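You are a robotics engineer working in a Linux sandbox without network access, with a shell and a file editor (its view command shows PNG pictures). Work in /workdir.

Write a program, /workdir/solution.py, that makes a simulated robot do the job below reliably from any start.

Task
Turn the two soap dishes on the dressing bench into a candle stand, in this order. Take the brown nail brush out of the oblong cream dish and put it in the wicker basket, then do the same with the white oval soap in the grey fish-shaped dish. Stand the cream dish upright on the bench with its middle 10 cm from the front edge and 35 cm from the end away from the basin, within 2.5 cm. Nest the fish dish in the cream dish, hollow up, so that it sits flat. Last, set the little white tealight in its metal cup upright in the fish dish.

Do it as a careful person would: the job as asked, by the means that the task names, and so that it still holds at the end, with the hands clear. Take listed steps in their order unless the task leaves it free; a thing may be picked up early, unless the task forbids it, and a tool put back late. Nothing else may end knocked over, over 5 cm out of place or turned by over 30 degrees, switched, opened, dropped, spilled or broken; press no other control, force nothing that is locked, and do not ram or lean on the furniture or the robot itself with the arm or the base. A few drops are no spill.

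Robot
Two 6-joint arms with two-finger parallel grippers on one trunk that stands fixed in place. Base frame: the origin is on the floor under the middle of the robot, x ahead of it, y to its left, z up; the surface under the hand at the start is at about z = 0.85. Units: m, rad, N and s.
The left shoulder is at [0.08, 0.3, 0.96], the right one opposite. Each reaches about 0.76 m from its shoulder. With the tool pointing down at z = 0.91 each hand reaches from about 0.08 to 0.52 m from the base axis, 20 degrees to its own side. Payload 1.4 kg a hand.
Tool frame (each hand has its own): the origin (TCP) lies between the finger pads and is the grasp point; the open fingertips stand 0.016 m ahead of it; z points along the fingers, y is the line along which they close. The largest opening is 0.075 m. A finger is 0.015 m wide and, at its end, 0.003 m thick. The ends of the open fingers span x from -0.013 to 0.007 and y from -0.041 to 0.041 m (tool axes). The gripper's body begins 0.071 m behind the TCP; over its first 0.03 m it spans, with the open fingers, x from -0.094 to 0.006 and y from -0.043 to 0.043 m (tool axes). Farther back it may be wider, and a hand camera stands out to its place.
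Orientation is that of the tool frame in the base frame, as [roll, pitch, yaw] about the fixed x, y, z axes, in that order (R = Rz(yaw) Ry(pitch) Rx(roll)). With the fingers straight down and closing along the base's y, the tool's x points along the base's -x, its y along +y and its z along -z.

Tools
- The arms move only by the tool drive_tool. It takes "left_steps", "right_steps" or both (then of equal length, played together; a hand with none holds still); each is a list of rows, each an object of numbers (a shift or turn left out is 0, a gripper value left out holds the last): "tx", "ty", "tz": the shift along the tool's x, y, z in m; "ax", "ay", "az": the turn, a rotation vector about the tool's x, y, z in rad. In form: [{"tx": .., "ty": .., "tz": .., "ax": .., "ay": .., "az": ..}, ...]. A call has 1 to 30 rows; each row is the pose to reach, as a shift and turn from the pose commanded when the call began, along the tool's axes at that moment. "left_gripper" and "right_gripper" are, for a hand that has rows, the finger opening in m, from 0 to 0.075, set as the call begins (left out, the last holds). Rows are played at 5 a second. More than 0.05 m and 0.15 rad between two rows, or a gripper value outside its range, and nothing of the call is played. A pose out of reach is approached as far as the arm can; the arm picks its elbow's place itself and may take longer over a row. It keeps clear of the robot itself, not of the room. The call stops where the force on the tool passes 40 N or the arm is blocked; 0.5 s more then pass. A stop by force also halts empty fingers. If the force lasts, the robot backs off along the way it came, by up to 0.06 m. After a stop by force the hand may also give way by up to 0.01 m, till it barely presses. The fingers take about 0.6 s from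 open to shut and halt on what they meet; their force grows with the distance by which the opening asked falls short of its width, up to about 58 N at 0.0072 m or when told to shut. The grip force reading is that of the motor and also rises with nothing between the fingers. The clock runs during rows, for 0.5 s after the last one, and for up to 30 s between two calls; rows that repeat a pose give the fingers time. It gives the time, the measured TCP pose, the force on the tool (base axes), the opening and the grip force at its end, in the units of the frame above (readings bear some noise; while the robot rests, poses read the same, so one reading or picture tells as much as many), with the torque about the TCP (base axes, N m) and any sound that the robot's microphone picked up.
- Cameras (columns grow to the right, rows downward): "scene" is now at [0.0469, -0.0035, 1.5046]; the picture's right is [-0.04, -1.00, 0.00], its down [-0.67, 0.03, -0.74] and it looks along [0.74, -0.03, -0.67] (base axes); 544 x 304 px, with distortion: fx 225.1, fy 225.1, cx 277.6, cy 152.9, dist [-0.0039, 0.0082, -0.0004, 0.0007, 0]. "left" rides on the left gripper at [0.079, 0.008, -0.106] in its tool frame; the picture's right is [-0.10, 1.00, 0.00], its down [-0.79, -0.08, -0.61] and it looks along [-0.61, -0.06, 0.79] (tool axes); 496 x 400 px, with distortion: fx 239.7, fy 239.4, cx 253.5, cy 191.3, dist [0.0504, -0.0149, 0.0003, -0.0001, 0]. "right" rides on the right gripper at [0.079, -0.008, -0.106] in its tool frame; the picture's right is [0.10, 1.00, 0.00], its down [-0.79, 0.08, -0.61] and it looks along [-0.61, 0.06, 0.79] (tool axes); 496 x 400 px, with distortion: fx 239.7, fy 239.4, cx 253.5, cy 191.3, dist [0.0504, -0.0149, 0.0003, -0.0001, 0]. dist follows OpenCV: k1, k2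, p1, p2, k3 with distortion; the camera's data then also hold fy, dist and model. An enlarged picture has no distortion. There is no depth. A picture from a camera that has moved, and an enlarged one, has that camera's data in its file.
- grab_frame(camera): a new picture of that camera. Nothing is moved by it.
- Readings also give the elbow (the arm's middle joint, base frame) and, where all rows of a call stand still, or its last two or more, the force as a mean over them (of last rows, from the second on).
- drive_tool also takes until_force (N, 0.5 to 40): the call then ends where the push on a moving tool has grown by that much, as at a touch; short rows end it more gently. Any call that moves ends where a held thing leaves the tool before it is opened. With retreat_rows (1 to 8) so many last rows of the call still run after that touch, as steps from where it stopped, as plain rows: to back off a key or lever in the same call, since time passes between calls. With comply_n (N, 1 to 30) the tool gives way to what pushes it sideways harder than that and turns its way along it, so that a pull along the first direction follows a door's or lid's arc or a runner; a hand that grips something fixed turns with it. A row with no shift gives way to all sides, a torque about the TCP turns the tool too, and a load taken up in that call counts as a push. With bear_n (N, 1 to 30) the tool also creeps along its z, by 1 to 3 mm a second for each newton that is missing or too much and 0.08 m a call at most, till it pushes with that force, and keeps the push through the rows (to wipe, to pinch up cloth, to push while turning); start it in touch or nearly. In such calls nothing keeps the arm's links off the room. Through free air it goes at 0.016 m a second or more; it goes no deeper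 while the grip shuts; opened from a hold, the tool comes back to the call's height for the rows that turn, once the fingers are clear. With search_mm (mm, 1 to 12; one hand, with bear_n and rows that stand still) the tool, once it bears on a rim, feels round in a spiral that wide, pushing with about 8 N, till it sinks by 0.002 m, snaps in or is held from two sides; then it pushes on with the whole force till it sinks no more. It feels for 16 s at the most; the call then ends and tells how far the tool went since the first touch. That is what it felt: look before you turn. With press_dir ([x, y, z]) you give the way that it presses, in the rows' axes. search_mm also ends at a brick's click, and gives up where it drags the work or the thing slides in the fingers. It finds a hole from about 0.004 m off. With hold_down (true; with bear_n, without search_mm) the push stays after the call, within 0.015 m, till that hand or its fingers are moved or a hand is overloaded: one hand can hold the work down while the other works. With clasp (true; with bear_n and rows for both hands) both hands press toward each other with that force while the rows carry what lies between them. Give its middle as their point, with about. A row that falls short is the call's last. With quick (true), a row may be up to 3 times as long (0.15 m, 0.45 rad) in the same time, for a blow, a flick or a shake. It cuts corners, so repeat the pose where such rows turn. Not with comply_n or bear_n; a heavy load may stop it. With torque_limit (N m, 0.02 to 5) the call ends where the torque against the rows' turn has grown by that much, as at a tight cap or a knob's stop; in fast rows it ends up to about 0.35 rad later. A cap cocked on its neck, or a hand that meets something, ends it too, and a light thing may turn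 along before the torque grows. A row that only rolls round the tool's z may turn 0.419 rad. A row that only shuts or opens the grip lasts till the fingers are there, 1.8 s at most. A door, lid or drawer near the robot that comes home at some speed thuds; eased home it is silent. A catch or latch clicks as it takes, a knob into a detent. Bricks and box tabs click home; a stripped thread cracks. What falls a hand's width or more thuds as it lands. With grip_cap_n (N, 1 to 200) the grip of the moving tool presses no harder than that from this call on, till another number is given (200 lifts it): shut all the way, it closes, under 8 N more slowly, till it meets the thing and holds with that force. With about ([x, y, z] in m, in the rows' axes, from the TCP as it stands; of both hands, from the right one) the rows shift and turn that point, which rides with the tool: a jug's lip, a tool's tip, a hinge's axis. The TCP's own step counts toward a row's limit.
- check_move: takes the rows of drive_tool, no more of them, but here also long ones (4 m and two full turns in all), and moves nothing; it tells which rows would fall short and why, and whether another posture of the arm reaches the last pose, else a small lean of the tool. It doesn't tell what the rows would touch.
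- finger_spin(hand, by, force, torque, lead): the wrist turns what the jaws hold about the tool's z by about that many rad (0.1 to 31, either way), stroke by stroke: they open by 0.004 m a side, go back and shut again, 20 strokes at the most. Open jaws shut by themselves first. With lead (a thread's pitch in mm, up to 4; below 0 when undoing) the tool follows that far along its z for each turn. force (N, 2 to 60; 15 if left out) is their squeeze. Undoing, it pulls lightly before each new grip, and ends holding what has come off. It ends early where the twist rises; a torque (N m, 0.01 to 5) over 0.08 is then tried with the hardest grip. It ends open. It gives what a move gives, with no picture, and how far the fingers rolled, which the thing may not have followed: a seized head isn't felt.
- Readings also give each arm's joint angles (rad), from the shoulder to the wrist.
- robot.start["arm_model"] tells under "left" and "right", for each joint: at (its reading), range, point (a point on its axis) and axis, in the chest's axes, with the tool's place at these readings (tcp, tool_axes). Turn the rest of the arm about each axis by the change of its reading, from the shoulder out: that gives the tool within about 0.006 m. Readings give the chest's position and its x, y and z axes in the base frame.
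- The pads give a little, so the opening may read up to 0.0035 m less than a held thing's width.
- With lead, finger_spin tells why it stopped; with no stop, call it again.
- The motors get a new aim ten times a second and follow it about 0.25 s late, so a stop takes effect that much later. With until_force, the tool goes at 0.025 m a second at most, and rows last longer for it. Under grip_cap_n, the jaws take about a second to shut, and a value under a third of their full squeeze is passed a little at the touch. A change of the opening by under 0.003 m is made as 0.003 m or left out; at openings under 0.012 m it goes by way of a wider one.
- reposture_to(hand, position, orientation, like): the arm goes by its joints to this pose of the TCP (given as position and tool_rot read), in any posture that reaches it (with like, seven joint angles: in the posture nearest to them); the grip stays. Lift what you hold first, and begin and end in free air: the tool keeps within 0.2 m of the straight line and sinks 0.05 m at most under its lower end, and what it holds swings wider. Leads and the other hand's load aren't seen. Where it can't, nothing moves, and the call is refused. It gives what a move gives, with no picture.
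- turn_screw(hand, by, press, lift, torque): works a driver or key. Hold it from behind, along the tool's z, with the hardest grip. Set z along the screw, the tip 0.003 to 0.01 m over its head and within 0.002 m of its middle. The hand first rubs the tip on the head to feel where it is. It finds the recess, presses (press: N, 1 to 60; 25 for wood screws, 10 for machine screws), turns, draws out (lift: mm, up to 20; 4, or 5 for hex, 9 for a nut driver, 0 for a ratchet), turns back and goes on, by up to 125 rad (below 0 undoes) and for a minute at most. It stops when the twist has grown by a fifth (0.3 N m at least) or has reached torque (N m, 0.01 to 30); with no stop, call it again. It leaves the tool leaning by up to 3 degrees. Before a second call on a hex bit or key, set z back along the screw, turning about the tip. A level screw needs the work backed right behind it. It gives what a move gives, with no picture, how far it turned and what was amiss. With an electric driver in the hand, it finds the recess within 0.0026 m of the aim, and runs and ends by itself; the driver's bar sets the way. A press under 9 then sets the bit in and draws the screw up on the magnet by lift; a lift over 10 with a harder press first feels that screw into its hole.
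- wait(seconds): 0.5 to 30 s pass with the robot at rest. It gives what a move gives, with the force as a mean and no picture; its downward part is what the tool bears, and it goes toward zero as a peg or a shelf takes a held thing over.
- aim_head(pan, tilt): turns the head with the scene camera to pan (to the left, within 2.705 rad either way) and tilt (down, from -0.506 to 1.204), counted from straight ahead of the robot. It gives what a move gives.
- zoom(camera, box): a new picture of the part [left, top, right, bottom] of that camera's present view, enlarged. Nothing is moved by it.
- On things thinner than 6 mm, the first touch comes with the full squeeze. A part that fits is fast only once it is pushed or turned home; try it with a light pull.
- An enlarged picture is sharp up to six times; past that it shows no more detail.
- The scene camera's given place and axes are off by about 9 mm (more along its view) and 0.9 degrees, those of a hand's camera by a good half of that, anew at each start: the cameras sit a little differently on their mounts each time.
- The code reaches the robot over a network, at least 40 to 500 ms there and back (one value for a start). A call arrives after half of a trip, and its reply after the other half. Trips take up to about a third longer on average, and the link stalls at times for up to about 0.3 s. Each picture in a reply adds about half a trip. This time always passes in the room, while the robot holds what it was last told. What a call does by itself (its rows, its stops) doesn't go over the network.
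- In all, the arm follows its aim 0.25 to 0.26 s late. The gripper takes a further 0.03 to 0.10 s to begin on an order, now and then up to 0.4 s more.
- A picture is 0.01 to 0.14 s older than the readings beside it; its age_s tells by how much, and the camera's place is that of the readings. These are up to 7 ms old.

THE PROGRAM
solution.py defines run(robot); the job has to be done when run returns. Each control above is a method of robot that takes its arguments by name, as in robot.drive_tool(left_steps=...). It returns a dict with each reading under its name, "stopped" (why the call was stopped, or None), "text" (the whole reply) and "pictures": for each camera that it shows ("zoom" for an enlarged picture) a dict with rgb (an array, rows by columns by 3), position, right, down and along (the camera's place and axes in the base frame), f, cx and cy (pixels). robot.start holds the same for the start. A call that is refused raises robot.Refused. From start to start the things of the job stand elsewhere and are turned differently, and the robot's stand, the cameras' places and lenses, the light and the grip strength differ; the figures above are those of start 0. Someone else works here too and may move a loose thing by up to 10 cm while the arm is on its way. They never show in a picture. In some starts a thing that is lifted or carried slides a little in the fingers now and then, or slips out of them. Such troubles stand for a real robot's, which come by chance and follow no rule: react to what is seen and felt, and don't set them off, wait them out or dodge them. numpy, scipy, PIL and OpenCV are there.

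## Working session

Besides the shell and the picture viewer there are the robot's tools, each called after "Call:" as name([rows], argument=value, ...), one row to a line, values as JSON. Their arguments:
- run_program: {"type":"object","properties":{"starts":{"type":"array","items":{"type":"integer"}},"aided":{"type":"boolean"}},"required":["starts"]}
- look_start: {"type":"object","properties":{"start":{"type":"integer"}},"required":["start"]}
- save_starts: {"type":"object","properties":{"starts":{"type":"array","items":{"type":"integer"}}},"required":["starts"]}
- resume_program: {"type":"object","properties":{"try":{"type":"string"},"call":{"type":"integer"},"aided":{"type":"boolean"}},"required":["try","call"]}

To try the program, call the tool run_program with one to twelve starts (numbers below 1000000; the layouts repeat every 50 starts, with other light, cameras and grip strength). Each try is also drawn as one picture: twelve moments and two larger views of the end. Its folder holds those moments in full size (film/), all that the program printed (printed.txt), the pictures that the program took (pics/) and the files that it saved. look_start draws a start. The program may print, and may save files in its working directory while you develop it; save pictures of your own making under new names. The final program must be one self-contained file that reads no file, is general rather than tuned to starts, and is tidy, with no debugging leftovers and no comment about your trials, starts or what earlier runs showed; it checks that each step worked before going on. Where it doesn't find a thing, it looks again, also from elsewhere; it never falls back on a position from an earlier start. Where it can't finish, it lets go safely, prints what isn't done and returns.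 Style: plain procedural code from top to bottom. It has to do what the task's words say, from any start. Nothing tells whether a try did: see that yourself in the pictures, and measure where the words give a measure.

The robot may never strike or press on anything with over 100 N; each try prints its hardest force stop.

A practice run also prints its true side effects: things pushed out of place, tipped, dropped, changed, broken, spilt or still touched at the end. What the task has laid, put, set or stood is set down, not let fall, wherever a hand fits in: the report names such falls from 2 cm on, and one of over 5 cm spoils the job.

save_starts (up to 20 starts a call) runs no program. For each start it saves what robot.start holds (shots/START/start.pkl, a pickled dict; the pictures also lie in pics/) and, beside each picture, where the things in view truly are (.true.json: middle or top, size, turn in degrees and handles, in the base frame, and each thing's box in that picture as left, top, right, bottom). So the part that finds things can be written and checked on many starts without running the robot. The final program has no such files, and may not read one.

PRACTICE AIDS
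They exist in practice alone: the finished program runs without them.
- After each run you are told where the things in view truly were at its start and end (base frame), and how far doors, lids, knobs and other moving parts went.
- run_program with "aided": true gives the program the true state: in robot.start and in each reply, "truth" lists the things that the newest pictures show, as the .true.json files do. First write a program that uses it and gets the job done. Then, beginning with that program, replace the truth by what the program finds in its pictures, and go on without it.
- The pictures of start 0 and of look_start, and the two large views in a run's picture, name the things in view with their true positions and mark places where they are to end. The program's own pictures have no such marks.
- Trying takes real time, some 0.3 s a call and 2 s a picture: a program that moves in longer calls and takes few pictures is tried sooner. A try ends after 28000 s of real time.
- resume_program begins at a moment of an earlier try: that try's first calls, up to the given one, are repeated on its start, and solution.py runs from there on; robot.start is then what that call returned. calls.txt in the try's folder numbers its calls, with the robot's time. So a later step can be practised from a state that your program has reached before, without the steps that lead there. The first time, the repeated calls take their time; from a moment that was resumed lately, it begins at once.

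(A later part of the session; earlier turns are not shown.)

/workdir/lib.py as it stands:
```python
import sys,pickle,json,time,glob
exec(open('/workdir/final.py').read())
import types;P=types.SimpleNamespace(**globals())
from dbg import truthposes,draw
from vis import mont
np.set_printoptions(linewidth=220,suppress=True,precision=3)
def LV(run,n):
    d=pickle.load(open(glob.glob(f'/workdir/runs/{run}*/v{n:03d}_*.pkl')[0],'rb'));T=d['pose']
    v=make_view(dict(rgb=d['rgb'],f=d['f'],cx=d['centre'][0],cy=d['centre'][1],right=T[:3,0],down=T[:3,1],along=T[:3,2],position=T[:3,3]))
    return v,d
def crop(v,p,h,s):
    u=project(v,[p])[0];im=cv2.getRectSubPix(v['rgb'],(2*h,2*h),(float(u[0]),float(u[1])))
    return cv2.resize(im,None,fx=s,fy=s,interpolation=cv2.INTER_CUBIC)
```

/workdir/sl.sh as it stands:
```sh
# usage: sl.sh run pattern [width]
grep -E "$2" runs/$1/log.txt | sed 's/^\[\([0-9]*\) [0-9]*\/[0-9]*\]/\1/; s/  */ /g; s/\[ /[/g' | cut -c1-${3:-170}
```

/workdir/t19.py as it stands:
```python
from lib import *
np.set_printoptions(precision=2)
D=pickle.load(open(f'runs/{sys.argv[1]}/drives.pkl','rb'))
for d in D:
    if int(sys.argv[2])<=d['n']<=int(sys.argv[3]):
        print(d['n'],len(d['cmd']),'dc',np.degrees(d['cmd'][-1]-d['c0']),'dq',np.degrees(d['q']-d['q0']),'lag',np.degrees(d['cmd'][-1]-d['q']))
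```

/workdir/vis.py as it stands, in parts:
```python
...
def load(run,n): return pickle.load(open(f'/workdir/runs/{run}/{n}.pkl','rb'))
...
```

View /workdir/runs/017_start0/film.png

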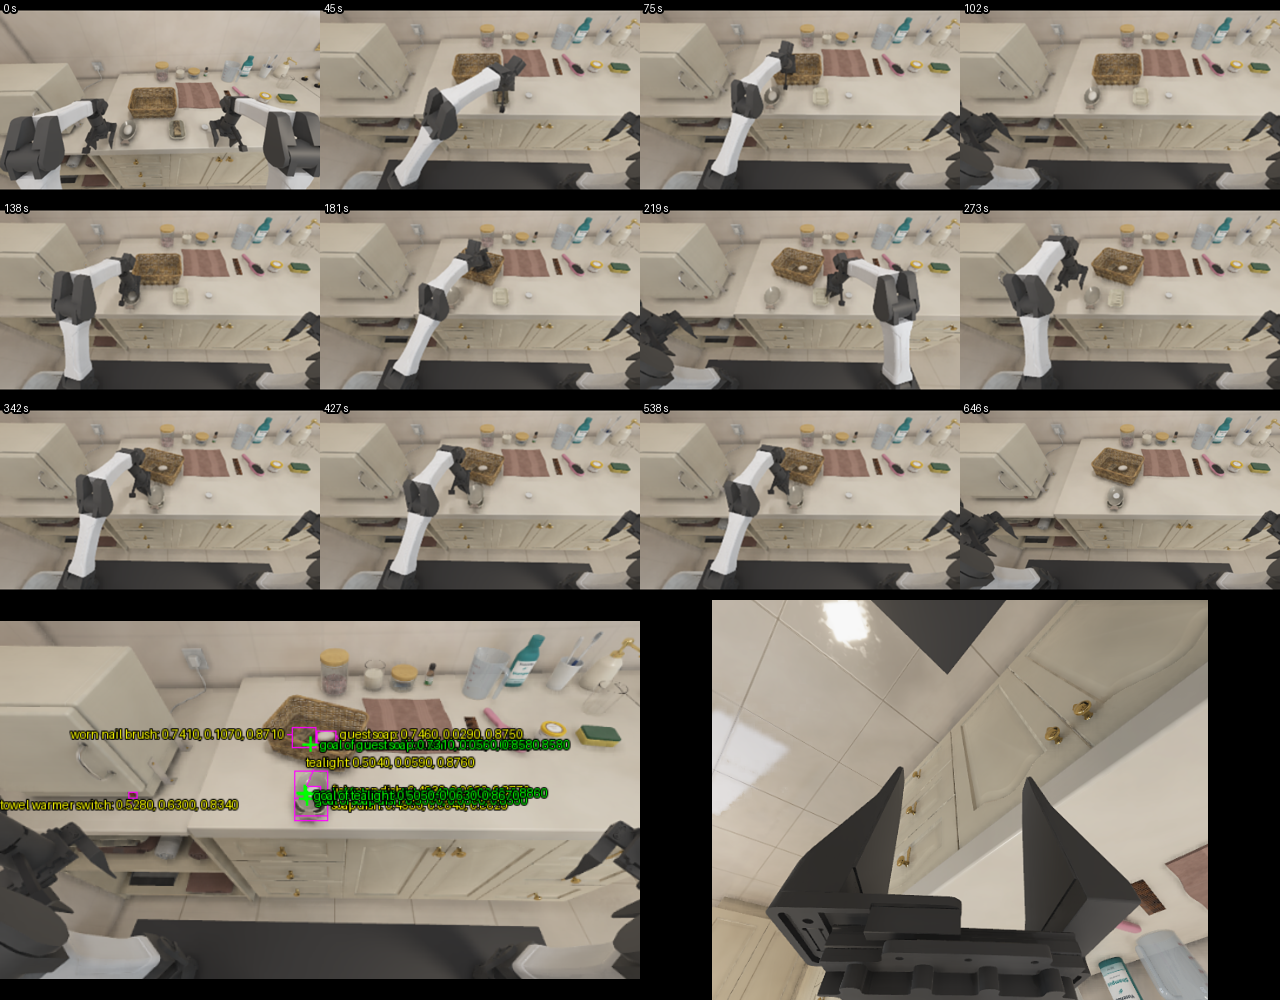

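```bash
cd /workdir; sh sl.sh 017_start0 '.' 230 | head -75; cat runs/017_start0/printed.txt
```

```text
9 survey bas(700.7 38.8 850.0 y89) cre(507.8 -101.0 850.0 y-1) fis(508.5 181.7 850.0 y-1) bru(510.9 -100.8 861.5 y-1) soa(509.3 181.7 854.0 y-2) tea(520.8 -269.7 850.0 y0)
9 cre [0.51, -0.08, 0.862] y180.0 t0 | fis [0.499, 0.2, 0.865] y180.0 t0 | bru [0.51, -0.08, 0.876] y180.0 t0 | soa [0.51, 0.2, 0.871] y-180.0 t0 | tea [0.523, -0.244, 0.858] y121.0 t0
13 look left tcp (461.8 -93.8 961.6 y-146 l152.3) corr [-8.9 -2.3 -11.6 2.4 2. 3.2] bas 0.73/1 cre 0.82/0 fis 0.20/0 bru 0.72/0 tea 0.92/1 ben 0.18/0
18 look left tcp (491.1 -89.4 913.0 y179 l135.9) corr [3.1 -1.2 2.1 -0.5 -0.6 -0.3] bas 0.57/2 cre 0.63/1 bru 0.60/2 tea 0.91/1
19 down left True (489.4 -89.0 885.9 y179 l136.4) miss [0.7 0.2 0.2 -0.1 -0. 0.2] lag [-2.2 -0.8 -3.8] F [-2.1, 3.3, 0.3]
20 shut 0.0353 28.0
21 PICK brush True 0.0353
22 look left tcp (490.1 -88.1 903.3 y179 l136.3) corr [-0.4 -0.8 -0.2 -0. -0.3 -0.3] bas 0.64/0 cre 0.54/0 tea 0.95/1
22 held 0.69 [0.8 0.5 -1.4 -0.6 -0.9 -0.2] (499.1 -87.6 879.4 y-0 l1.1) brush true [0.509, -0.079, 0.893] yaw -180.0 tilt 0 foot 0.879
26 look left tcp (661.2 111.2 1003.6 y-167 l130.1) corr [-4. -2.9 1.8 -0.9 0.4 -0.2] bas 0.73/1
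26 held 0.68 [3.7 0.6 2.3 -0.4 -0.1 -0.4] (671.6 106.6 976.7 y2 l13.1) brush true [0.68, 0.12, 0.989] yaw -178.0 tilt 13 foot 0.968
31 look left tcp (661.1 98.1 898.0 y-179 l134.5) corr [-1.6 2.8 -5. 0.1 0.1 0. ] bas 0.30/0
31 held 0.48 [0. 0. 0. 0. 0. 0.] (669.9 98.0 870.2 y-0 l3.4) brush true [0.682, 0.107, 0.888] yaw 180.0 tilt 3 foot 0.873
35 down left True (666.3 107.8 894.5 y-172 l135.5) miss [1.4 -0.8 9.7 -0.3 -0.9 0. ] lag [1.7 1.5 1.1] F [-2.8, 2.0, -0.8]
35 PUT True 0.0353
46 survey bas(690.6 47.6 850.0 y89) cre(498.3 -88.6 850.0 y-1) fis(503.1 190.8 850.0 y0) soa(503.0 190.8 854.0 y-2) tea(508.4 -253.4 850.0 y0) ben(395.6 402.0 850.0 y-1) bru(676.2 103.5 858.0 y1)
46 cre [0.51, -0.08, 0.862] y180.0 t0 | fis [0.499, 0.2, 0.865] y180.0 t0 | bru [0.689, 0.111, 0.871] y167.0 t0 | soa [0.51, 0.2, 0.871] y-180.0 t0 | tea [0.523, -0.244, 0.858] y121.0 t0
46 grasp right soap 254.46 tilt 63
49 look left tcp (511.3 202.8 983.9 y-180 l154.9) corr [6.8 -2.1 6.6 -0. -0.3 0.2] bas 0.74/0 fis 0.68/2 soa 0.98/0
55 look left tcp (498.3 191.6 900.4 y179 l164.2) corr [1.8 1.2 1. 0.4 -0.2 0.2] bas 0.71/1 fis 0.73/1 soa 0.98/1
59 down left True (498.1 191.3 877.6 y179 l163.9) miss [-2.2 1.1 -0.9 0.2 0.1 -0.1] lag [-0. -1.9 -2.6] F [-4.7, 1.1, -0.8]
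60 shut 0.0451 17.5
61 PICK soap True 0.0451
62 look left tcp (495.7 191.3 892.2 y178 l164.8) corr [0.3 -0.7 0.1 0.1 -0.1 -0.1] bas 0.71/0 fis 0.73/0
62 held 0.83 [2.1 -0.5 7.9 -0.2 15.1 0.6] (499.6 190.8 860.3 y-2 l16.0) soap true [0.509, 0.2, 0.885] yaw -180.0 tilt 1 foot 0.868
66 look left tcp (702.0 22.8 1002.6 y80 l119.2) corr [-4.8 -6.1 -2.8 -0.3 0.6 -0.3] bas 0.72/1 tea 0.61/0
66 held 0.37 [0. 0. 0. 0. 0. 0.] (726.8 13.3 984.5 y-75 l48.1) soap true [0.718, 0.033, 1.001] yaw 99.0 tilt 53 foot 0.962
70 look left tcp (656.3 4.8 908.4 y-166 l128.9) corr [-7.3 1.5 -4.6 0.4 0.3 -0.1] bas 0.29/0
70 held 0.31 [0. 0. 0. 0. 0. 0.] (676.7 -3.8 885.2 y1 l23.6) soap true [0.684, 0.016, 0.913] yaw -167.0 tilt 37 foot 0.876
74 down left True (704.9 28.3 896.3 y82 l124.4) miss [-2.3 1. -4.3 0.7 0.8 -0.2] lag [3.3 -1.2 15.5] F [4.2, -2.2, -1.0]
74 PUT True 0.0451
85 find basket True 0.77 (721.4 42.7 850.0 y66 l0.0)
85 survey bas(721.4 42.7 850.0 y66) cre(498.4 -88.6 850.0 y-1) fis(503.0 190.6 850.0 y-2) tea(508.4 -253.4 850.0 y-0) ben(395.6 402.0 850.0 y-1) bru(729.2 98.8 858.0 y-21) soa(742.4 2.8 858.0 y-98)
85 cre [0.51, -0.08, 0.862] y180.0 t0 | fis [0.499, 0.2, 0.865] y180.0 t0 | bru [0.741, 0.107, 0.871] y144.0 t0 | soa [0.746, 0.029, 0.875] y110.0 t21 | tea [0.523, -0.244, 0.858] y121.0 t0
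87 look right tcp (448.2 -140.4 962.5 y158 l155.7) corr [-13. -13.2 4.3 2.2 1. -1.6] bas 0.74/2 cre 0.73/1 fis 0.75/0 tea 0.39/0 ben 0.59/0
92 look right tcp (493.9 -140.9 898.3 y174 l156.5) corr [-0.5 0.7 -1.6 -0. -0. 0.3] bas 0.77/1 cre 0.62/0 tea 0.89/1
93 down right True (495.1 -133.9 877.2 y175 l157.0) miss [-0.2 -0.8 -0.1 -0.2 0.1 0.3] lag [-0.8 0.5 -6.1] F [-2.8, -2.1, 0.3]
94 shut 0.0035 35.2
95 PICK cream True 0.0035
96 look right tcp (492.6 -135.9 886.2 y175 l158.3) corr [-0. 0.4 -1. -0.1 -0. 0.1] bas 0.77/0 tea 0.92/0
96 held 0.64 [0.1 -0.6 -1.2 0.7 -0.5 0.1] (494.9 -92.7 859.5 y-1 l1.5) cream true [0.506, -0.083, 0.872] yaw -180.0 tilt 2 foot 0.858
101 look right tcp (484.5 5.2 888.5 y172 l158.1) corr [-0.3 -1.2 -2.3 -0.9 0.1 -0.1] bas 0.71/0 fis 0.78/1
101 held 0.62 [-0.1 -0.1 0.1 0.1 -0.1 -0.1] (489.7 48.0 861.4 y-4 l1.6) cream true [0.499, 0.057, 0.873] yaw 177.0 tilt 2 foot 0.859
105 down right True (484.5 6.9 877.8 y171 l156.8) miss [0.1 0. -0.9 0.2 -0.2 -0. ] lag [-0.7 2.2 11.9] F [5.7, 4.2, -1.3]
105 PUT True 0.0035
115 survey bas(721.4 42.6 850.0 y66) fis(503.2 190.7 850.0 y-1) tea(508.4 -253.3 850.0 y0) ben(395.6 402.0 850.0 y-1) bru(729.2 98.8 858.0 y-21) soa(742.4 2.8 858.0 y-98) cre(489.1 51.6 850.0 y-4)
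115 cre [0.499, 0.06, 0.862] y177.0 t0 | fis [0.499, 0.2, 0.865] y180.0 t0 | bru [0.741, 0.107, 0.871] y144.0 t0 | soa [0.746, 0.029, 0.875] y110.0 t21 | tea [0.523, -0.244, 0.858] y121.0 t0
118 look left tcp (498.3 272.4 953.5 y173 l170.1) corr [5. -0.5 1.2 -0.4 -0.4 -0.2] bas 0.73/1 fis 0.78/1 cre 0.65/1
122 look left tcp (501.3 239.8 908.9 y-180 l160.3) corr [0.8 -3. 2.4 0.3 -0.1 0. ] bas 0.68/1 fis 0.80/0 cre 0.59/0
125 down left True (500.5 235.2 882.7 y180 l159.8) miss [-0.4 -0.3 -0.7 0.1 0.4 -0. ] lag [2.4 -2.7 7.2] F [-1.7, 1.8, -2.3]
126 shut 0.0035 35.1
127 PICK fish True 0.0035
128 look left tcp (501.2 237.2 895.7 y-180 l160.4) corr [1.4 0.7 0.2 0.2 -0.2 0. ] bas 0.78/0 cre 0.58/0
128 held 0.80 [1.9 -1.5 0.8 1.9 0.7 1.1] (500.9 191.6 862.3 y-2 l1.2) fish true [0.498, 0.202, 0.877] yaw 180.0 tilt 1 foot 0.862
133 look left tcp (491.0 99.2 922.7 y177 l162.2) corr [0.4 2.8 -1. 0. -0. -0.1] bas 0.77/1 tea 0.56/0 cre 0.52/1
133 held 0.84 [0.2 1.3 -2.1 -0.8 -0.1 0. ] (488.3 56.6 889.4 y-5 l1.5) fish true [0.487, 0.066, 0.904] yaw 177.0 tilt 1 foot 0.888
138 look left tcp (492.9 93.1 902.3 y177 l161.2) corr [0.6 -0.5 0.2 -0.1 -0. -0. ] bas 0.72/1 cre 0.22/0
138 held 0.82 [0. -0.1 -0.2 0. 0.1 -0. ] (490.4 50.0 869.9 y-5 l0.5) fish true [0.489, 0.06, 0.884] yaw 177.0 tilt 0 foot 0.869
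139 watch 0.71 was [0.9 -1.5 19.9] [0.5 -0.1 -0.3] now [-0.1 -1.1 19.9] [0.7 0.7 -0.2] true [1. -1. 20.] t0 y0.0
144 down left True (492.6 94.6 900.9 y177 l160.4) miss [-0.4 0. -0.5 -0.2 0.1 -0.1] lag [1.6 -2.2 11.5] F [-0.4, -1.2, -3.3]
145 watch 0.74 was [-0.5 -0.2 18.7] [-0.2 0.1 -0.4] now [-1.5 -2.7 18.7] [0. 0.2 -0.9] true [-1. -3. 19.] t1 y0.0
150 down left True (492.8 97.5 897.7 y178 l160.1) miss [1.8 0.8 2.8 -0. -0.6 -0. ] lag [1.3 -0.6 8.1] F [-4.9, 0.8, -4.0]
151 watch 0.72 was [2.3 0.7 18.8] [0. -0.6 -0.1] now [2.8 0.1 18.9] [0. -0.8 -0.4] true [3. 1. 19.] t2 y1.0
156 down left True (491.9 98.2 897.6 y179 l160.2) miss [-0.2 0. -1.1 0.2 -0. -0. ] lag [-0.3 -0.9 10.9] F [2.1, -0.6, -1.3]
156 PUT True 0.0035
168 watch 0.72 was [0.4 1.2 14. ] [0. 0. 3.5] now [5.1 0.8 13.4] [1.2 -4. 0.7] true [6. 1. 13.] t6 y1.0
168 survey bas(721.4 42.6 850.0 y66) tea(508.4 -253.4 850.0 y0) ben(395.6 402.0 850.0 y-1) bru(729.2 98.8 858.0 y-21) soa(742.4 2.8 858.0 y-98) cre(489.3 51.7 850.0 y-4) fis(494.4 52.4 863.4 y-3 l4.2)
168 cre [0.499, 0.06, 0.862] y177.0 t0 | fis [0.494, 0.062, 0.877] y178.0 t6 | bru [0.741, 0.107, 0.871] y144.0 t0 | soa [0.746, 0.029, 0.875] y110.0 t21 | tea [0.523, -0.244, 0.858] y121.0 t0
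172 look left tcp (472.9 41.0 985.0 y-174 l144.9) corr [-0.2 1.2 2.2 -0. -0.1 -0.2] bas 0.65/0 tea 0.92/0 cre 0.63/1 fis 0.64/1
178 look left tcp (495.4 100.4 928.9 y177 l159.7) corr [-0.6 -2.6 0.2 0. 0.1 -0.2] bas 0.68/1 tea 0.96/0 cre 0.59/0 fis 0.80/1
182 down left True (494.2 96.7 896.8 y177 l160.3) miss [0.2 -0.6 0.1 0.1 0.2 -0.1] lag [-0.8 0.2 -5.3] F [-5.3, 2.1, -1.7]
183 shut 0.0035 35.3
184 PICK fish True 0.0035
185 look left tcp (493.9 97.9 910.7 y177 l161.2) corr [1.1 0.6 -0.4 0.1 0. 0.2] bas 0.75/1 cre 0.33/0
185 held 0.80 [0.8 -0.4 -3.7 1.2 -1.4 0.9] (494.3 55.4 880.2 y-4 l5.5) fish true [0.492, 0.066, 0.893] yaw 178.0 tilt 6 foot 0.87
not done: []
```

```bash
cd /workdir; ls runs/017_start0/pics | wc -l; ls runs/017_start0/pics | sed 's/[0-9]*_//' | sort | uniq -c; head -30 runs/017_start0/calls.txt | cut -c1-150; grep -E "^\[" runs/017_start0/log.txt | cut -c1-40 | awk 'NR%4==1' | head -50
```

```text
168
     27 left.json
     27 left.png
     11 right.json
     11 right.png
      1 scene.json
      1 scene.png
     45 zoom.json
     45 zoom.png
1 4.6 s drive_tool
2 4.9 s grab_frame
3 9.7 s drive_tool
4 10.0 s grab_frame
5 11.6 s aim_head
6 11.9 s zoom
7 12.4 s zoom
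8 12.8 s zoom
9 13.3 s zoom
10 30.5 s drive_tool
11 33.5 s drive_tool
12 37.3 s drive_tool
13 37.6 s grab_frame
14 41.8 s drive_tool
15 45.1 s drive_tool
16 46.9 s drive_tool
17 48.5 s drive_tool
18 48.8 s grab_frame
19 51.9 s drive_tool
20 54.3 s drive_tool
21 56.1 s drive_tool
22 56.4 s grab_frame
23 62.9 s drive_tool
24 64.5 s drive_tool
25 66.1 s drive_tool
26 66.4 s grab_frame
27 69.9 s drive_tool
28 71.8 s drive_tool
29 73.4 s drive_tool
30 75.0 s drive_tool
[9 12/30] survey bas(700.7 38.8 850.0 y8
[19 52/101] down left True (489.4 -89.0 
[22 56/113]     held 0.69 [ 0.8  0.5 -1.
[31 75/160]     held 0.48 [0. 0. 0. 0. 0
[46 104/211]     cre [0.51, -0.08, 0.862
[59 138/268] down left True (498.1 191.3
[62 142/280]     held 0.83 [ 2.1 -0.5  7
[70 164/334]     held 0.31 [0. 0. 0. 0. 
[85 196/412] survey bas(721.4 42.7 850.0
[93 219/451] down right True (495.1 -133
[96 223/464]     held 0.64 [ 0.1 -0.6 -1
[105 242/511] PUT True 0.0035
[122 282/589] look left tcp (501.3 239.8
[128 293/611] look left tcp (501.2 237.2
[138 311/662] look left tcp (492.9 93.1 
[145 322/696]   watch 0.74 was [-0.5 -0.
[156 340/751] PUT True 0.0035
[172 378/808] look left tcp (472.9 41.0 
[184 402/850] PICK fish True 0.0035
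[188 407/870]     held 0.85 [0.1 0.  0. 
[199 427/919] down left True (492.6 96.5
[209 443/954] down left True (492.6 96.8
[221 462/982]     cre [0.498, 0.063, 0.8
[236 504/1039] shut 0.0035 34.9
[243 514/1073] look left tcp (495.5 96.0
[249 524/1109]   watch 0.73 was [-0.4  1
[261 545/1164]   watch 0.77 was [ 0.3 -0
[277 572/1212] survey bas(721.4 42.6 850
[284 591/1243] look right tcp (500.9 -25
[291 604/1266] look right tcp (502.8 -25
[301 624/1311] look right tcp (491.7 49.
[313 643/1354]   watch 0.75 was [ 5.9 -0
```

```bash
cd /workdir; python3 t19.py 017_start0 130 160 | cut -c1-200; python3 t19.py 017_start0 31 36; nproc; free -g
```

```text
130 4 dc [ 0.01 -0.73  3.06 -2.34  0.    0.01] dq [-0.04  0.28  1.58 -1.46 -0.08 -0.03] lag [ 0.03 -1.01  1.28 -0.88 -0.44  0.37]
131 4 dc [ 0.1  -0.51  0.3  -0.18 -0.25  0.31] dq [ 0.09  0.09  0.74 -0.47  0.04  0.47] lag [ 0.04 -1.61  0.83 -0.6  -0.72  0.21]
132 4 dc [-0.01 -0.24 -1.1   0.74 -0.28 -0.02] dq [ 0.   -0.38 -0.72  0.56  0.05  0.05] lag [ 0.03 -1.47  0.45 -0.42 -1.05  0.14]
134 4 dc [ 0.16  1.9  -2.52  1.36 -0.37  0.03] dq [ 0.12  0.08 -1.21  0.43 -0.2   0.16] lag [ 0.09  0.29 -0.73  0.45 -1.14  0.12]
135 5 dc [ 0.05 -1.67  8.64 -6.99  0.01  0.05] dq [ 0.01  0.15  6.85 -5.73 -0.51  0.25] lag [ 0.13 -1.53  1.06 -0.8  -0.62 -0.08]
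136 4 dc [ 0.21 -0.66 -0.61  0.45 -0.35  0.09] dq [ 0.17 -0.09 -0.   -0.    0.01 -0.06] lag [ 0.16 -2.1   0.46 -0.35 -0.99  0.07]
137 4 dc [ 0.04 -0.81  1.   -0.92 -0.37  0.06] dq [ 0.07 -1.3   1.36 -1.35  0.03  0.17] lag [ 0.13 -1.61  0.09  0.07 -1.38 -0.04]
140 4 dc [-0.32 -1.78  3.69 -2.73 -0.53 -0.05] dq [-0.05 -1.8   3.66 -2.47 -0.02  0.06] lag [-0.15 -1.64  0.21 -0.24 -1.86 -0.1 ]
141 4 dc [-0.2   0.1   0.62 -0.82 -0.32 -0.12] dq [-0.24  0.07  0.14 -0.37 -0.77 -0.27] lag [-0.11 -1.62  0.69 -0.69 -1.41  0.04]
142 4 dc [-0.05 -0.01 -0.01  0.01  0.15  0.04] dq [-0.01 -0.01  0.02 -0.   -0.   -0.01] lag [-0.14 -1.62  0.66 -0.68 -1.26  0.1 ]
143 4 dc [-0.03 -0.   -0.03  0.01  0.15  0.06] dq [-0.02 -0.02  0.03 -0.01 -0.   -0.02] lag [-0.15 -1.61  0.6  -0.67 -1.1   0.18]
144 4 dc [-0.01  0.01 -0.06  0.01  0.16  0.08] dq [-0.04 -0.14  0.21 -0.1   0.01  0.07] lag [-0.12 -1.46  0.33 -0.56 -0.96  0.18]
146 4 dc [-0.36 -0.81  2.12 -1.68  0.1   0.55] dq [-0.28 -0.73  2.37 -2.04 -0.19  0.2 ] lag [-0.2  -1.54  0.09 -0.19 -0.66  0.54]
147 4 dc [-0.1  -0.08  0.21 -0.09  0.17  0.15] dq [-0.05 -0.24  0.41 -0.28  0.08  0.49] lag [-0.25 -1.38 -0.11  0.   -0.58  0.19]
148 4 dc [-0.06  0.09 -0.2   0.22  0.12 -0.13] dq [-0.02 -0.02  0.    0.02 -0.   -0.02] lag [-0.29 -1.28 -0.32  0.21 -0.45  0.08]
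149 4 dc [-0.04  0.1  -0.23  0.22  0.13 -0.11] dq [-0.06 -0.08  0.03  0.3   0.07 -0.01] lag [-0.26 -1.1  -0.57  0.13 -0.39 -0.02]
150 4 dc [ 0.04  0.31 -0.58  0.21  0.09 -0.07] dq [-0.05 -0.03 -0.87  0.24  0.28 -0.28] lag [-0.18 -0.76 -0.29  0.1  -0.57  0.18]
152 4 dc [ 0.04 -0.04  0.8  -0.14 -0.11  0.43] dq [ 0.04  0.08  0.39 -0.16  0.09  0.29] lag [-0.18 -0.88  0.12  0.11 -0.78  0.33]
153 4 dc [ 0.03 -0.28  0.69 -0.24 -0.12  0.12] dq [ 0.   -0.03  0.17  0.11 -0.04  0.08] lag [-0.15 -1.14  0.64 -0.23 -0.85  0.37]
154 4 dc [ 0.02 -0.11  0.25 -0.12 -0.09  0.07] dq [ 0.07 -0.05  0.42 -0.28 -0.01  0.08] lag [-0.21 -1.19  0.47 -0.07 -0.93  0.36]
155 4 dc [-0.06  0.02 -0.29  0.26 -0.09 -0.01] dq [-0.02 -0.02  0.    0.02 -0.   -0.02] lag [-0.24 -1.16  0.18  0.17 -1.02  0.37]
156 4 dc [-0.03  0.03 -0.3   0.24 -0.09  0.01] dq [0. 0. 0. 0. 0. 0.] lag [-0.27 -1.13 -0.12  0.41 -1.11  0.38]
157 3 dc [0. 0. 0. 0. 0. 0.] dq [-0.1  -0.4   0.3  -0.21 -0.62  0.18] lag [-0.17 -0.72 -0.41  0.61 -0.49  0.2 ]
158 6 dc [-0.48  0.52 -2.62  2.85  0.4  -0.88] dq [-0.56 -0.41 -2.75  3.39 -0.   -0.6 ] lag [-0.09  0.2  -0.28  0.07 -0.09 -0.08]
159 6 dc [ 0.03  1.54 -9.8   8.29  0.08  0.02] dq [-0.09  0.93 -9.31  7.89 -0.03 -0.1 ] lag [ 0.03  0.82 -0.77  0.47  0.03  0.04]
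32 5 dc [-2.8   0.3   0.09 -0.36 -6.02  3.7 ] dq [-2.45 -0.    0.56 -0.83 -5.33  3.14] lag [-0.19 -1.43  0.89 -0.96 -0.49  0.33]
33 4 dc [-0.26  0.13  0.18 -0.13 -0.42  0.26] dq [-0.3  -0.26  0.52 -0.35 -0.71  0.33] lag [-0.15 -1.05  0.55 -0.73 -0.2   0.27]
34 4 dc [-0.04  0.34 -0.47  0.35  0.04  0.09] dq [-0.01  0.07  0.52 -0.25 -0.07  0.01] lag [-0.18 -0.78 -0.44 -0.13 -0.08  0.34]
35 4 dc [-0.03  0.51 -1.3   0.81  0.08  0.08] dq [ 0.02 -0.14 -1.99  1.21  0.21  0.19] lag [-0.24 -0.13  0.24 -0.53 -0.21  0.23]
36 3 dc [0. 0. 0. 0. 0. 0.] dq [-0.01  0.13  0.2  -0.5  -0.08  0.11] lag [-0.23 -0.26  0.04 -0.03 -0.12  0.12]
2
               total        used        free      shared  buff/cache   available
Mem:               3           0           3           0           0           3
Swap:              0           0           0
```

```bash
cd /workdir; sh sl.sh 017_start0 'watch|down|PUT' 150 | tail -28; echo; sh sl.sh 017_start7 'watch|down|PUT|!!' 150 | tail -40
```

```text
145 watch 0.74 was [-0.5 -0.2 18.7] [-0.2 0.1 -0.4] now [-1.5 -2.7 18.7] [0. 0.2 -0.9] true [-1. -3. 19.] t1 y0.0
150 down left True (492.8 97.5 897.7 y178 l160.1) miss [1.8 0.8 2.8 -0. -0.6 -0. ] lag [1.3 -0.6 8.1] F [-4.9, 0.8, -4.0]
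151 watch 0.72 was [2.3 0.7 18.8] [0. -0.6 -0.1] now [2.8 0.1 18.9] [0. -0.8 -0.4] true [3. 1. 19.] t2 y1.0
156 down left True (491.9 98.2 897.6 y179 l160.2) miss [-0.2 0. -1.1 0.2 -0. -0. ] lag [-0.3 -0.9 10.9] F [2.1, -0.6, -1.3]
156 PUT True 0.0035
168 watch 0.72 was [0.4 1.2 14. ] [0. 0. 3.5] now [5.1 0.8 13.4] [1.2 -4. 0.7] true [6. 1. 13.] t6 y1.0
182 down left True (494.2 96.7 896.8 y177 l160.3) miss [0.2 -0.6 0.1 0.1 0.2 -0.1] lag [-0.8 0.2 -5.3] F [-5.3, 2.1, -1.7]
194 watch 0.72 was [0.2 -1.5 16.8] [0.7 0.2 0.3] now [-0.9 -1.2 16.8] [0.9 0.5 0.1] true [1. -1. 16.] t0 y2.0
199 down left True (492.6 96.5 898.8 y177 l160.9) miss [3. -0.1 6.9 -0.6 -1.2 -0.1] lag [-1.4 -1.5 3.8] F [2.1, -1.4, -0.2]
200 watch 0.76 was [3.5 -0.3 26.3] [-0.5 -1.2 0.2] now [3.1 -1. 26.3] [-0.5 -0.9 0.1] true [5. -1. 25.] t2 y1.0
205 down left True (493.0 97.1 895.8 y177 l160.9) miss [0.2 -0.5 -0.7 -0.5 -0.2 -0. ] lag [-2.4 1.3 2.3] F [6.8, -1.3, 1.9]
206 watch 0.75 was [0.3 -0.8 15.7] [-0.5 -0.2 -0.1] now [0.8 -0.5 15.8] [-0.6 -0.4 0.1] true [3. -1. 15.] t2 y1.0
209 down left True (492.6 96.8 895.7 y176 l161.0) miss [-0.2 0.4 -0.1 -0.1 0.2 0.1] lag [-1.2 -1.4 1.5] F [6.8, -1.5, 2.2]
209 PUT True 0.0035
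221 watch 0.73 was [-0.4 0.8 14. ] [0. 0. 3.3] now [4. 0.4 13.5] [1. -3.7 0.5] true [6. 1. 13.] t5 y1.0
235 down left True (493.1 99.2 896.9 y176 l160.3) miss [0.4 0.1 -1.2 -0. -0.2 -0. ] lag [0.1 -0.4 -2.7] F [-6.5, 1.6, -1.1]
249 watch 0.73 was [-0.4 1. 15.8] [0.6 0.8 1.3] now [-1.3 0.7 15.9] [0.7 0.9 1.2] true [0. 1. 15.] t1 y2.0
254 down left True (494.0 98.9 901.8 y176 l160.7) miss [-0.4 0.1 -3.7 -0.5 -0. -0.1] lag [-1. -2.5 9.4] F [8.6, -2.1, 1.5]
255 watch 0.77 was [-0.5 -0.2 15.7] [-0.5 -0.1 -0.2] now [-0.6 -1.2 15.7] [-0.4 -0.3 -0.1] true [0. -2. 15.] t1 y1.0
260 down left True (494.2 100.0 898.7 y176 l160.5) miss [0.3 -0.6 -0.4 -0.1 -0.1 0. ] lag [-0.8 0.3 2. ] F [1.8, -1.0, 1.0]
261 watch 0.77 was [0.3 -0.7 15.7] [-0.1 -0.1 0. ] now [0.4 -0.7 15.8] [-0.2 -0.4 -0. ] true [1. -1. 16.] t1 y1.0
265 down left True (494.4 100.0 898.6 y176 l160.6) miss [0.2 -0.3 -0.2 -0.2 -0.1 -0.1] lag [-2.9 1.6 2.3] F [5.1, -1.8, 1.1]
265 PUT True 0.0035
277 watch 0.73 was [0.9 -0.7 14. ] [0. 0. 1.6] now [5.6 -1.1 13.1] [0.7 -4.2 -0.2] true [7. -1. 13.] t6 y1.0
288 down right True (503.5 -253.0 866.6 y-176 l152.2) miss [0.5 0.4 1.9 0.2 -0.2 -0. ] lag [-2.9 -1.9 -12.9] F [-1.1, 0.1, 5.5]
302 down right True (493.1 49.2 887.6 y-99 l150.1) miss [-0.9 0.2 0.4 0.2 0.5 0.6] lag [1.2 1.1 9.5] F [-0.8, 0.5, -1.5]
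302 PUT True 0.0371
313 watch 0.75 was [5.9 -0.5 14. ] [0. 0. 0.1] now [6. -1.4 12.7] [0.2 -4.2 -0.1] true [7. -1. 13.] t6 y1.0

20 down left True (451.2 -34.5 888.5 y179 l161.8) miss [0.1 -0.6 -0.4 0.1 0.1 -0. ] lag [-0.3 -0.2 4.5] F [4.8, -5.0, 0.1]
34 down left True (708.6 164.6 894.0 y77 l139.1) miss [-0.9 -0.3 0.7 -0.2 0. 0.1] lag [-0.6 -1.1 2. ] F [-6.6, 1.4, -1.7]
34 PUT True 0.0354
57 down left True (460.8 244.5 878.5 y179 l179.9) miss [-0.9 -0.1 -2. 0.2 0.2 0.1] lag [-2. -1.1 1.7] F [-0.4, 0.6, -1.0]
74 down left True (709.5 50.8 897.5 y-99 l134.0) miss [-0.9 -0. -7.9 0.3 0.6 -0.1] lag [3.2 -1.3 18.9] F [-2.0, 0.2, -2.1]
74 PUT True 0.0452
97 down right True (456.4 -78.4 877.5 y177 l160.5) miss [-0.4 -0. -0. -0. 0.2 0.1] lag [-0.5 2.5 -2.2] F [-6.1, -1.7, -1.1]
109 down right True (445.0 59.5 881.2 y175 l160.1) miss [-1. -0.4 -1.5 0. 0.1 0.1] lag [2.7 3.5 12.4] F [1.7, 1.5, -2.6]
109 PUT True 0.0034
131 down left True (460.9 289.3 882.8 y179 l159.9) miss [-0.8 -0.1 -0.3 -0.1 0.3 -0. ] lag [1.6 -2.9 -0.1] F [-4.3, -0.8, -0.7]
135 !! drive_tool stopped in row 5 (left hand): the held thing left the tool; the commanded pose is now the measured one []
135 PUT False 0.0
157 down left True (476.8 268.0 882.7 y169 l159.9) miss [0.5 0.2 0.5 0.1 0.3 -0. ] lag [0.9 -1. 4.2] F [1.6, 0.8, -0.7]
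171 watch 0.78 was [-1.3 1. 20.2] [0.3 0.2 -0.8] now [-2.6 -1.7 20.2] [0.4 0.4 -0.3] true [-2. -2. 19.] t0 y0.0
176 down left True (447.7 152.4 905.0 y178 l159.3) miss [-0.1 -0.3 -0.9 -0.1 0. 0. ] lag [-0.2 -3. 7.4] F [-1.8, -0.3, -3.4]
177 watch 0.77 was [-0.1 -0.4 18.2] [-0.1 0. -0.1] now [-0.4 -1. 18.2] [0.2 0.1 -0.3] true [0. -1. 17.] t1 y0.0
182 down left True (447.7 153.3 901.8 y178 l159.0) miss [-0.9 -0. 0. -0.1 -0. 0. ] lag [-0.1 -2.2 5.2] F [0.9, -1.1, -1.8]
183 watch 0.78 was [-0.7 -0.1 16.1] [-0.1 -0. 0. ] now [-0.9 -0.6 16.2] [-0. -0. -0.2] true [0. -1. 15.] t1 y0.0
186 down left True (447.6 153.8 901.7 y179 l158.9) miss [0.1 0.3 0.4 -0. -0. -0.1] lag [0.7 -1.6 4. ] F [-1.8, 0.1, -2.2]
186 PUT True 0.0034
197 watch 0.75 was [0.7 0.2 14. ] [0. 0. 2.7] now [6. -0.3 12.7] [0.3 -4.3 0. ] true [7. 0. 13.] t6 y0.0
208 down left True (450.1 149.6 895.4 y177 l159.8) miss [0.4 0.7 -0.7 -0. -0.4 0.1] lag [-3. -2. -4.9] F [-0.9, 1.1, 0.8]
222 watch 0.80 was [-0.7 1.1 18.3] [0.7 0.2 -0. ] now [-1. -0.4 18.3] [0.9 0.2 0.5] true [0. 0. 17.] t0 y1.0
227 down left True (447.9 151.1 901.6 y178 l160.1) miss [0.1 -0. 0.1 -0.3 0.1 -0.1] lag [-1. -1.4 4. ] F [-2.8, -0.8, -2.5]
228 watch 0.77 was [-0.1 -0.2 19.3] [-0.3 0.1 -0.2] now [-0.4 -1.2 19.3] [0.1 0. -0.4] true [0. -1. 19.] t1 y0.0
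229 down left True (448.0 152.4 898.3 y178 l159.7) miss [-0.4 -0.3 0.1 0.1 0. -0.3] lag [-0.6 -1.1 4. ] F [2.3, -0.1, -1.1]
230 watch 0.77 was [-0.6 -0.3 16. ] [0.1 0. -0.3] now [-0.8 -0.4 16. ] [0.2 0. -0.2] true [0. 0. 16.] t1 y0.0
233 down left True (448.3 152.6 898.1 y178 l159.5) miss [-0.4 0.2 0. 0.1 0.1 0.1] lag [-0. -3. 3.5] F [-0.5, -0.3, -0.6]
233 PUT True 0.0034
244 watch 0.79 was [-0.2 1.3 14. ] [0. 0. -0.4] now [0.6 1.5 14.4] [0.1 -0.6 0.3] true [0. 1. 15.] t1 y0.0
258 down left True (417.9 -147.8 866.7 y128 l152.8) miss [0.9 -1.4 1.4 -0.7 -0.2 -0.1] lag [-3.9 6.2 -10.8] F [3.9, -6.0, 3.5]
271 down left True (447.0 111.6 891.5 y89 l154.8) miss [-1. -0. -0.5 -0.2 0.3 -0.1] lag [0.5 0.1 -5.6] F [-4.1, 0.9, 1.4]
271 PUT True 0.0369
283 watch 0.80 was [0.8 1.5 14. ] [0. 0. -0.3] now [0.6 1.4 14.5] [0.1 -0.5 0.3] true [0. 1. 15.] t1 y0.0
```

```bash
cd /workdir; for r in 011 012 013 014 015 016; do echo == $r; ls runs/${r}_start14 | tr '\n' ' ' | cut -c1-200; echo; cat runs/${r}_start14/log.txt runs/${r}_start14/printed.txt 2>/dev/null | sed 's/  */ /g' | cut -c1-140 | head -28; done; sed -n 1,80p ex.py
```

```text
== 011
calls.txt film film.png pics printed.txt solution.py 

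Traceback (most recent call last):
 File "solution.py", line 1072, in run
 f,c=tr('hover');pose=nudge(arm['read'],np.r_[(c-f)[:2],0,0,0,0]);settle(robot,arm,pose,0.0006,4)
 ~~^^^^^^^^^
 File "solution.py", line 1066, in tr
 a=arm['read'];r=robot.grab_frame(camera='scene');take_reading(arm,r);T={(t['name'],'top' in t):t for t in r['truth']}
 ~~~~~~~~~~~~^^^^^^^
 File "solution.py", line 459, in take_reading
 arm['read'] = frame(reading[name + '_position'], Rotation.from_euler('xyz', reading[name + '_tool_rot']).as_matrix())
 ~~~~~~~^^^^^^^^^^^^^^^^^^^^
KeyError: 'left_position'
== 012
calls.txt film film.png pics printed.txt solution.py 

hover tcp [396.1 101.7 908.4] creep [0. 0. 0.] lag [0. 0. 0.] fish [0.397, 0.063, 0.882] 1 179.0 0.876 cream [0.398, 0.063] 177.0 0
hover tcp [397.7 101.7 908.6] creep [0.1 0. 0.1] lag [ 0.3 -0. -0.9] fish [0.398, 0.063, 0.883] 1 178.0 0.876 cream [0.398, 0.063] 177.0 0
0 tcp [398.9 101.2 905.2] creep [0. 0. 0.] lag [-3. 1.3 -3.7] fish [0.4, 0.062, 0.879] 2 178.0 0.873 cream [0.398, 0.063] 177.0 0
1 tcp [398.3 101.3 901.8] creep [0.1 0. 0. ] lag [-1. 0.3 0.1] fish [0.399, 0.063, 0.876] 1 178.0 0.87 cream [0.398, 0.063] 177.0 0
2 tcp [397.4 102. 898.7] creep [-0.8 0.5 -0.6] lag [-2.5 0.6 -1.5] fish [0.398, 0.063, 0.873] 1 178.0 0.867 cream [0.398, 0.063] 177.0 0
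3 tcp [397.6 101.6 896.8] creep [0. 0. 0.] lag [-2.4 1.2 0.9] fish [0.399, 0.063, 0.871] 1 178.0 0.864 cream [0.398, 0.063] 177.0 0
4 tcp [398.2 102. 896.3] creep [ 0. 0.1 -0.1] lag [-3.2 0.8 -1.8] fish [0.399, 0.063, 0.87] 2 178.0 0.864 cream [0.398, 0.063] 177.0 0
5 tcp [397.6 101.6 894.5] creep [0.1 0.2 0. ] lag [-2.5 1.1 -5. ] fish [0.399, 0.063, 0.869] 1 178.0 0.862 cream [0.398, 0.063] 177.0 0
6 tcp [397.6 100.9 893.8] creep [ 0.4 0.5 -0.1] lag [ -3.3 2. -12.1] fish [0.399, 0.063, 0.869] 1 178.0 0.862 cream [0.398, 0.063] 177.0 0
7 tcp [399.8 100.1 892.5] creep [0.1 0. 0.1] lag [ -9.2 7.5 -13.9] fish [0.401, 0.061, 0.868] 2 178.0 0.861 cream [0.399, 0.063] 176.0 0
open tcp [399.9 97.9 894. ] creep [0. 0. 0.] lag [ -9.3 9.7 -15.4] fish [0.402, 0.062, 0.867] 4 178.0 0.857 cream [0.399, 0.064] 176.0 0
out tcp [402. 103.5 908.5] creep [0.1 0. 0.2] lag [-1.8 1.5 4.2] fish [0.404, 0.066, 0.867] 8 177.0 0.851 cream [0.399, 0.065] 177.0 0
up tcp [405.4 102.3 935.8] creep [0.1 0. 0.1] lag [-3.4 1.2 2.7] fish [0.404, 0.066, 0.867] 5 176.0 0.854 cream [0.399, 0.065] 177.0 0
== 013
calls.txt film film.png pics printed.txt s0.png s1.png s2.png s3.png solution.py 

low tcp [397.8 101.6 897. ] lag [-4. 0.6 -5.6] fish [0.399, 0.064, 0.871] [0.389, 0.064, 0.882] 2 179.0 cream [0.398, 0.063]
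open tcp [396.8 100.1 897.2] lag [-3. 2.1 -5.8] fish [0.403, 0.064, 0.867] [0.392, 0.064, 0.876] 5 179.0 cream [0.398, 0.063]
out tcp [399. 104.2 913.3] lag [-2. 2.6 2.7] fish [0.403, 0.064, 0.867] [0.391, 0.063, 0.877] 6 179.0 cream [0.398, 0.063]
up tcp [401.4 102.1 941.2] lag [-2.4 2.1 2.1] fish [0.403, 0.064, 0.867] [0.392, 0.063, 0.877] 6 179.0 cream [0.398, 0.063]
== 014
calls.txt film film.png pics printed.txt solution.py 

low tcp [394.4 100.6 896.2] lag [-11.2 9.4 -15.8] fish [0.396, 0.062, 0.872] [0.385, 0.062, 0.882] 1 179.0 cream [0.398, 0.063]
open tcp [394.6 100.3 896.7] lag [-11.4 9.7 -16.3] fish [0.393, 0.062, 0.867] [0.383, 0.062, 0.878] 5 179.0 cream [0.398, 0.063]
out tcp [397. 104. 912.9] lag [-2.2 3.2 2.6] fish [0.393, 0.062, 0.867] [0.383, 0.062, 0.878] 5 179.0 cream [0.398, 0.063]
up tcp [399.6 101.6 941.4] lag [-2.6 2.4 1.5] fish [0.393, 0.062, 0.867] [0.383, 0.062, 0.878] 5 179.0 cream [0.398, 0.063]
== 015
calls.txt film film.png pics printed.txt solution.py 

low lag [-2.1 2.3 -1.4] off [-1. -1.] z 0.871 0.882 tilt 1 yaw 2.0
open lag [-2.2 2.8 -1.5] off [ 0. -1.] z 0.869 0.88 tilt 1 yaw 2.0
low lag [-1.1 0.3 -0.7] off [ 1. -1.] z 0.874 0.885 tilt 1 yaw 1.0
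open lag [-1.1 1.7 -1.6] off [6. 0.] z 0.867 0.877 tilt 5 yaw 1.0
low lag [-0.7 -1. -0.9] off [ 0. -1.] z 0.874 0.885 tilt 1 yaw 17.0
open lag [-1.4 0.5 -2.9] off [ 3. -5.] z 0.868 0.878 tilt 9 yaw 14.0
low lag [-1.6 2.1 -2. ] off [ 3. -5.] z 0.868 0.878 tilt 9 yaw 14.0
open lag [-1.7 2.3 -2.1] off [ 3. -5.] z 0.868 0.878 tilt 9 yaw 14.0
low lag [-3.1 2.8 -4.1] off [ 3. -5.] z 0.868 0.878 tilt 9 yaw 14.0
open lag [-3.1 2.7 -4.3] off [ 3. -5.] z 0.868 0.878 tilt 9 yaw 14.0
== 016
a.pkl a_l.pkl b.pkl b_l.pkl c.pkl c_l.pkl calls.txt d.pkl d_l.pkl film film.png pics printed.txt solution.py 

a off [ 0. -1.] z 0.869 [0.387, 0.063, 0.88] tilt 1 yaw 2.0
b off [ 0. -1.] z 0.869 [0.387, 0.063, 0.88] tilt 1 yaw 2.0
c off [ 0. -1.] z 0.869 [0.387, 0.063, 0.88] tilt 1 yaw 2.0
d off [ 0. -1.] z 0.869 [0.387, 0.063, 0.88] tilt 1 yaw 2.0
wait off [ 0. -1.] z 0.869 [0.387, 0.063, 0.88] tilt 1 yaw 2.0
wait off [ 0. -1.] z 0.869 [0.387, 0.063, 0.88] tilt 1 yaw 2.0
wait off [ 0. -1.] z 0.869 [0.387, 0.063, 0.88] tilt 1 yaw 2.0
wait off [ 0. -1.] z 0.869 [0.387, 0.063, 0.88] tilt 1 yaw 2.0
wait off [ 0. -1.] z 0.869 [0.387, 0.063, 0.88] tilt 1 yaw 2.0
def run(robot):
    e=Ex(robot);go=e.go
    tr={t['name']:t for t in robot.start['truth'] if 'centre' in t}
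    cream=np.array(tr['soap dish']['centre']);fish=cream+[0,0.28,0]
    robot.aim_head(pan=0.0,tilt=0.95)
    go('left',pose([0.39,0.3,1.0]),0.075);go('right',pose([0.39,-0.3,1.0]))
    park={'left':pose([0.22,0.38,1.0]),'right':pose([0.22,-0.42,1.0])}
    go('right',park['right']);go('left',park['left'])
    r=robot.grab_frame(camera='scene');c=r['pictures']['scene']
    json.dump(r['truth'],open('truth.json','w'))
    e.snap('s_full',r,'scene')
    e.zoomat('s_cream',cream,45,c=c);e.zoomat('s_fish',fish,45,c=c);e.zoomat('s_tea',tr['tealight']['centre'] if 'tealight' in tr else cream+[0.05,-0.15,0],45,c=c)
    e.zoomat('s_basket',tr['guest basket']['centre'],60,c=c)
    e.zoomat('s_l',cream+[0.05,0.3,0],100,c=c);e.zoomat('s_r',cream+[0.05,-0.08,0],100,c=c)
    rng=np.random.default_rng(int(cream[0]*1000+cream[1]*100))
    for h in ['left','right']:
        k=0
        while k<12:
            tgt=[cream,fish,(cream+fish)/2][k%3] if h=='left' else [cream,cream,(cream+fish)/2][k%3]
            az=np.degrees(np.arctan2(tgt[1]-(0.3 if h=='left' else -0.3),tgt[0]-0.06))
            T=pose([0,0,0],az+rng.uniform(-40,40),rng.uniform(-10,45),rng.uniform(-70,70))
            v=T[:3,:3]@np.array([-0.4,0,0.92]);C=tgt-v*rng.uniform(0.18,0.28)
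            T[:3,3]=C-T[:3,:3]@[0.079,0,-0.106]
            q,sl=ik(h,T)
            if sl<0.012 or abs(q[3])>1.48 or abs(q[5])>1.9 or T[2,3]<0.97 or C[2]<1.0 or T[1,3]>0.33 or v[2]>-0.55: continue
            if T[2,3]<1.0 and T[0,3]>cream[0]+0.0: continue
            go(h,T);e.grab(f'{h}_{k}',h);k+=1
        go(h,park[h])
```

```bash
cd /workdir; cat > t20.py <<'E'
from lib import *
import cv2
ims=[]
for j in (0,1,2,3,4):
  row=[]
  for run in ('017_start0','017_start7'):
    D=pickle.load(open(f'runs/{run}/drives.pkl','rb'))
    im=np.full((250,420,3),255,np.uint8)
    X=lambda v:int(210+v*50);Y=lambda v:int(125-v*50)
    for g in range(-4,5):
        cv2.line(im,(X(g),0),(X(g),250),(220,220,220) if g else (120,120,120));cv2.line(im,(0,Y(g)),(420,Y(g)),(220,220,220) if g else (120,120,120))
    for d in D:
        if d['name']!='left' or len(d['cmd'])!=4 or d['k']: continue
        pre=np.degrees(d['cmd'][-1]-d['q0'])[j];dq=np.degrees(d['q']-d['q0'])[j]
        cv2.circle(im,(X(pre),Y(dq)),2,(0,0,255) if d['held'] in('fish','cream') else (255,0,0),-1)
    cv2.putText(im,f'j{j} {run}',(5,15),0,0.5,(0,0,0));row.append(im)
  ims.append(np.hstack(row))
cv2.imwrite('pics/fr.png',np.vstack(ims))
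E
python3 t20.py
```

```text
(no output)
```

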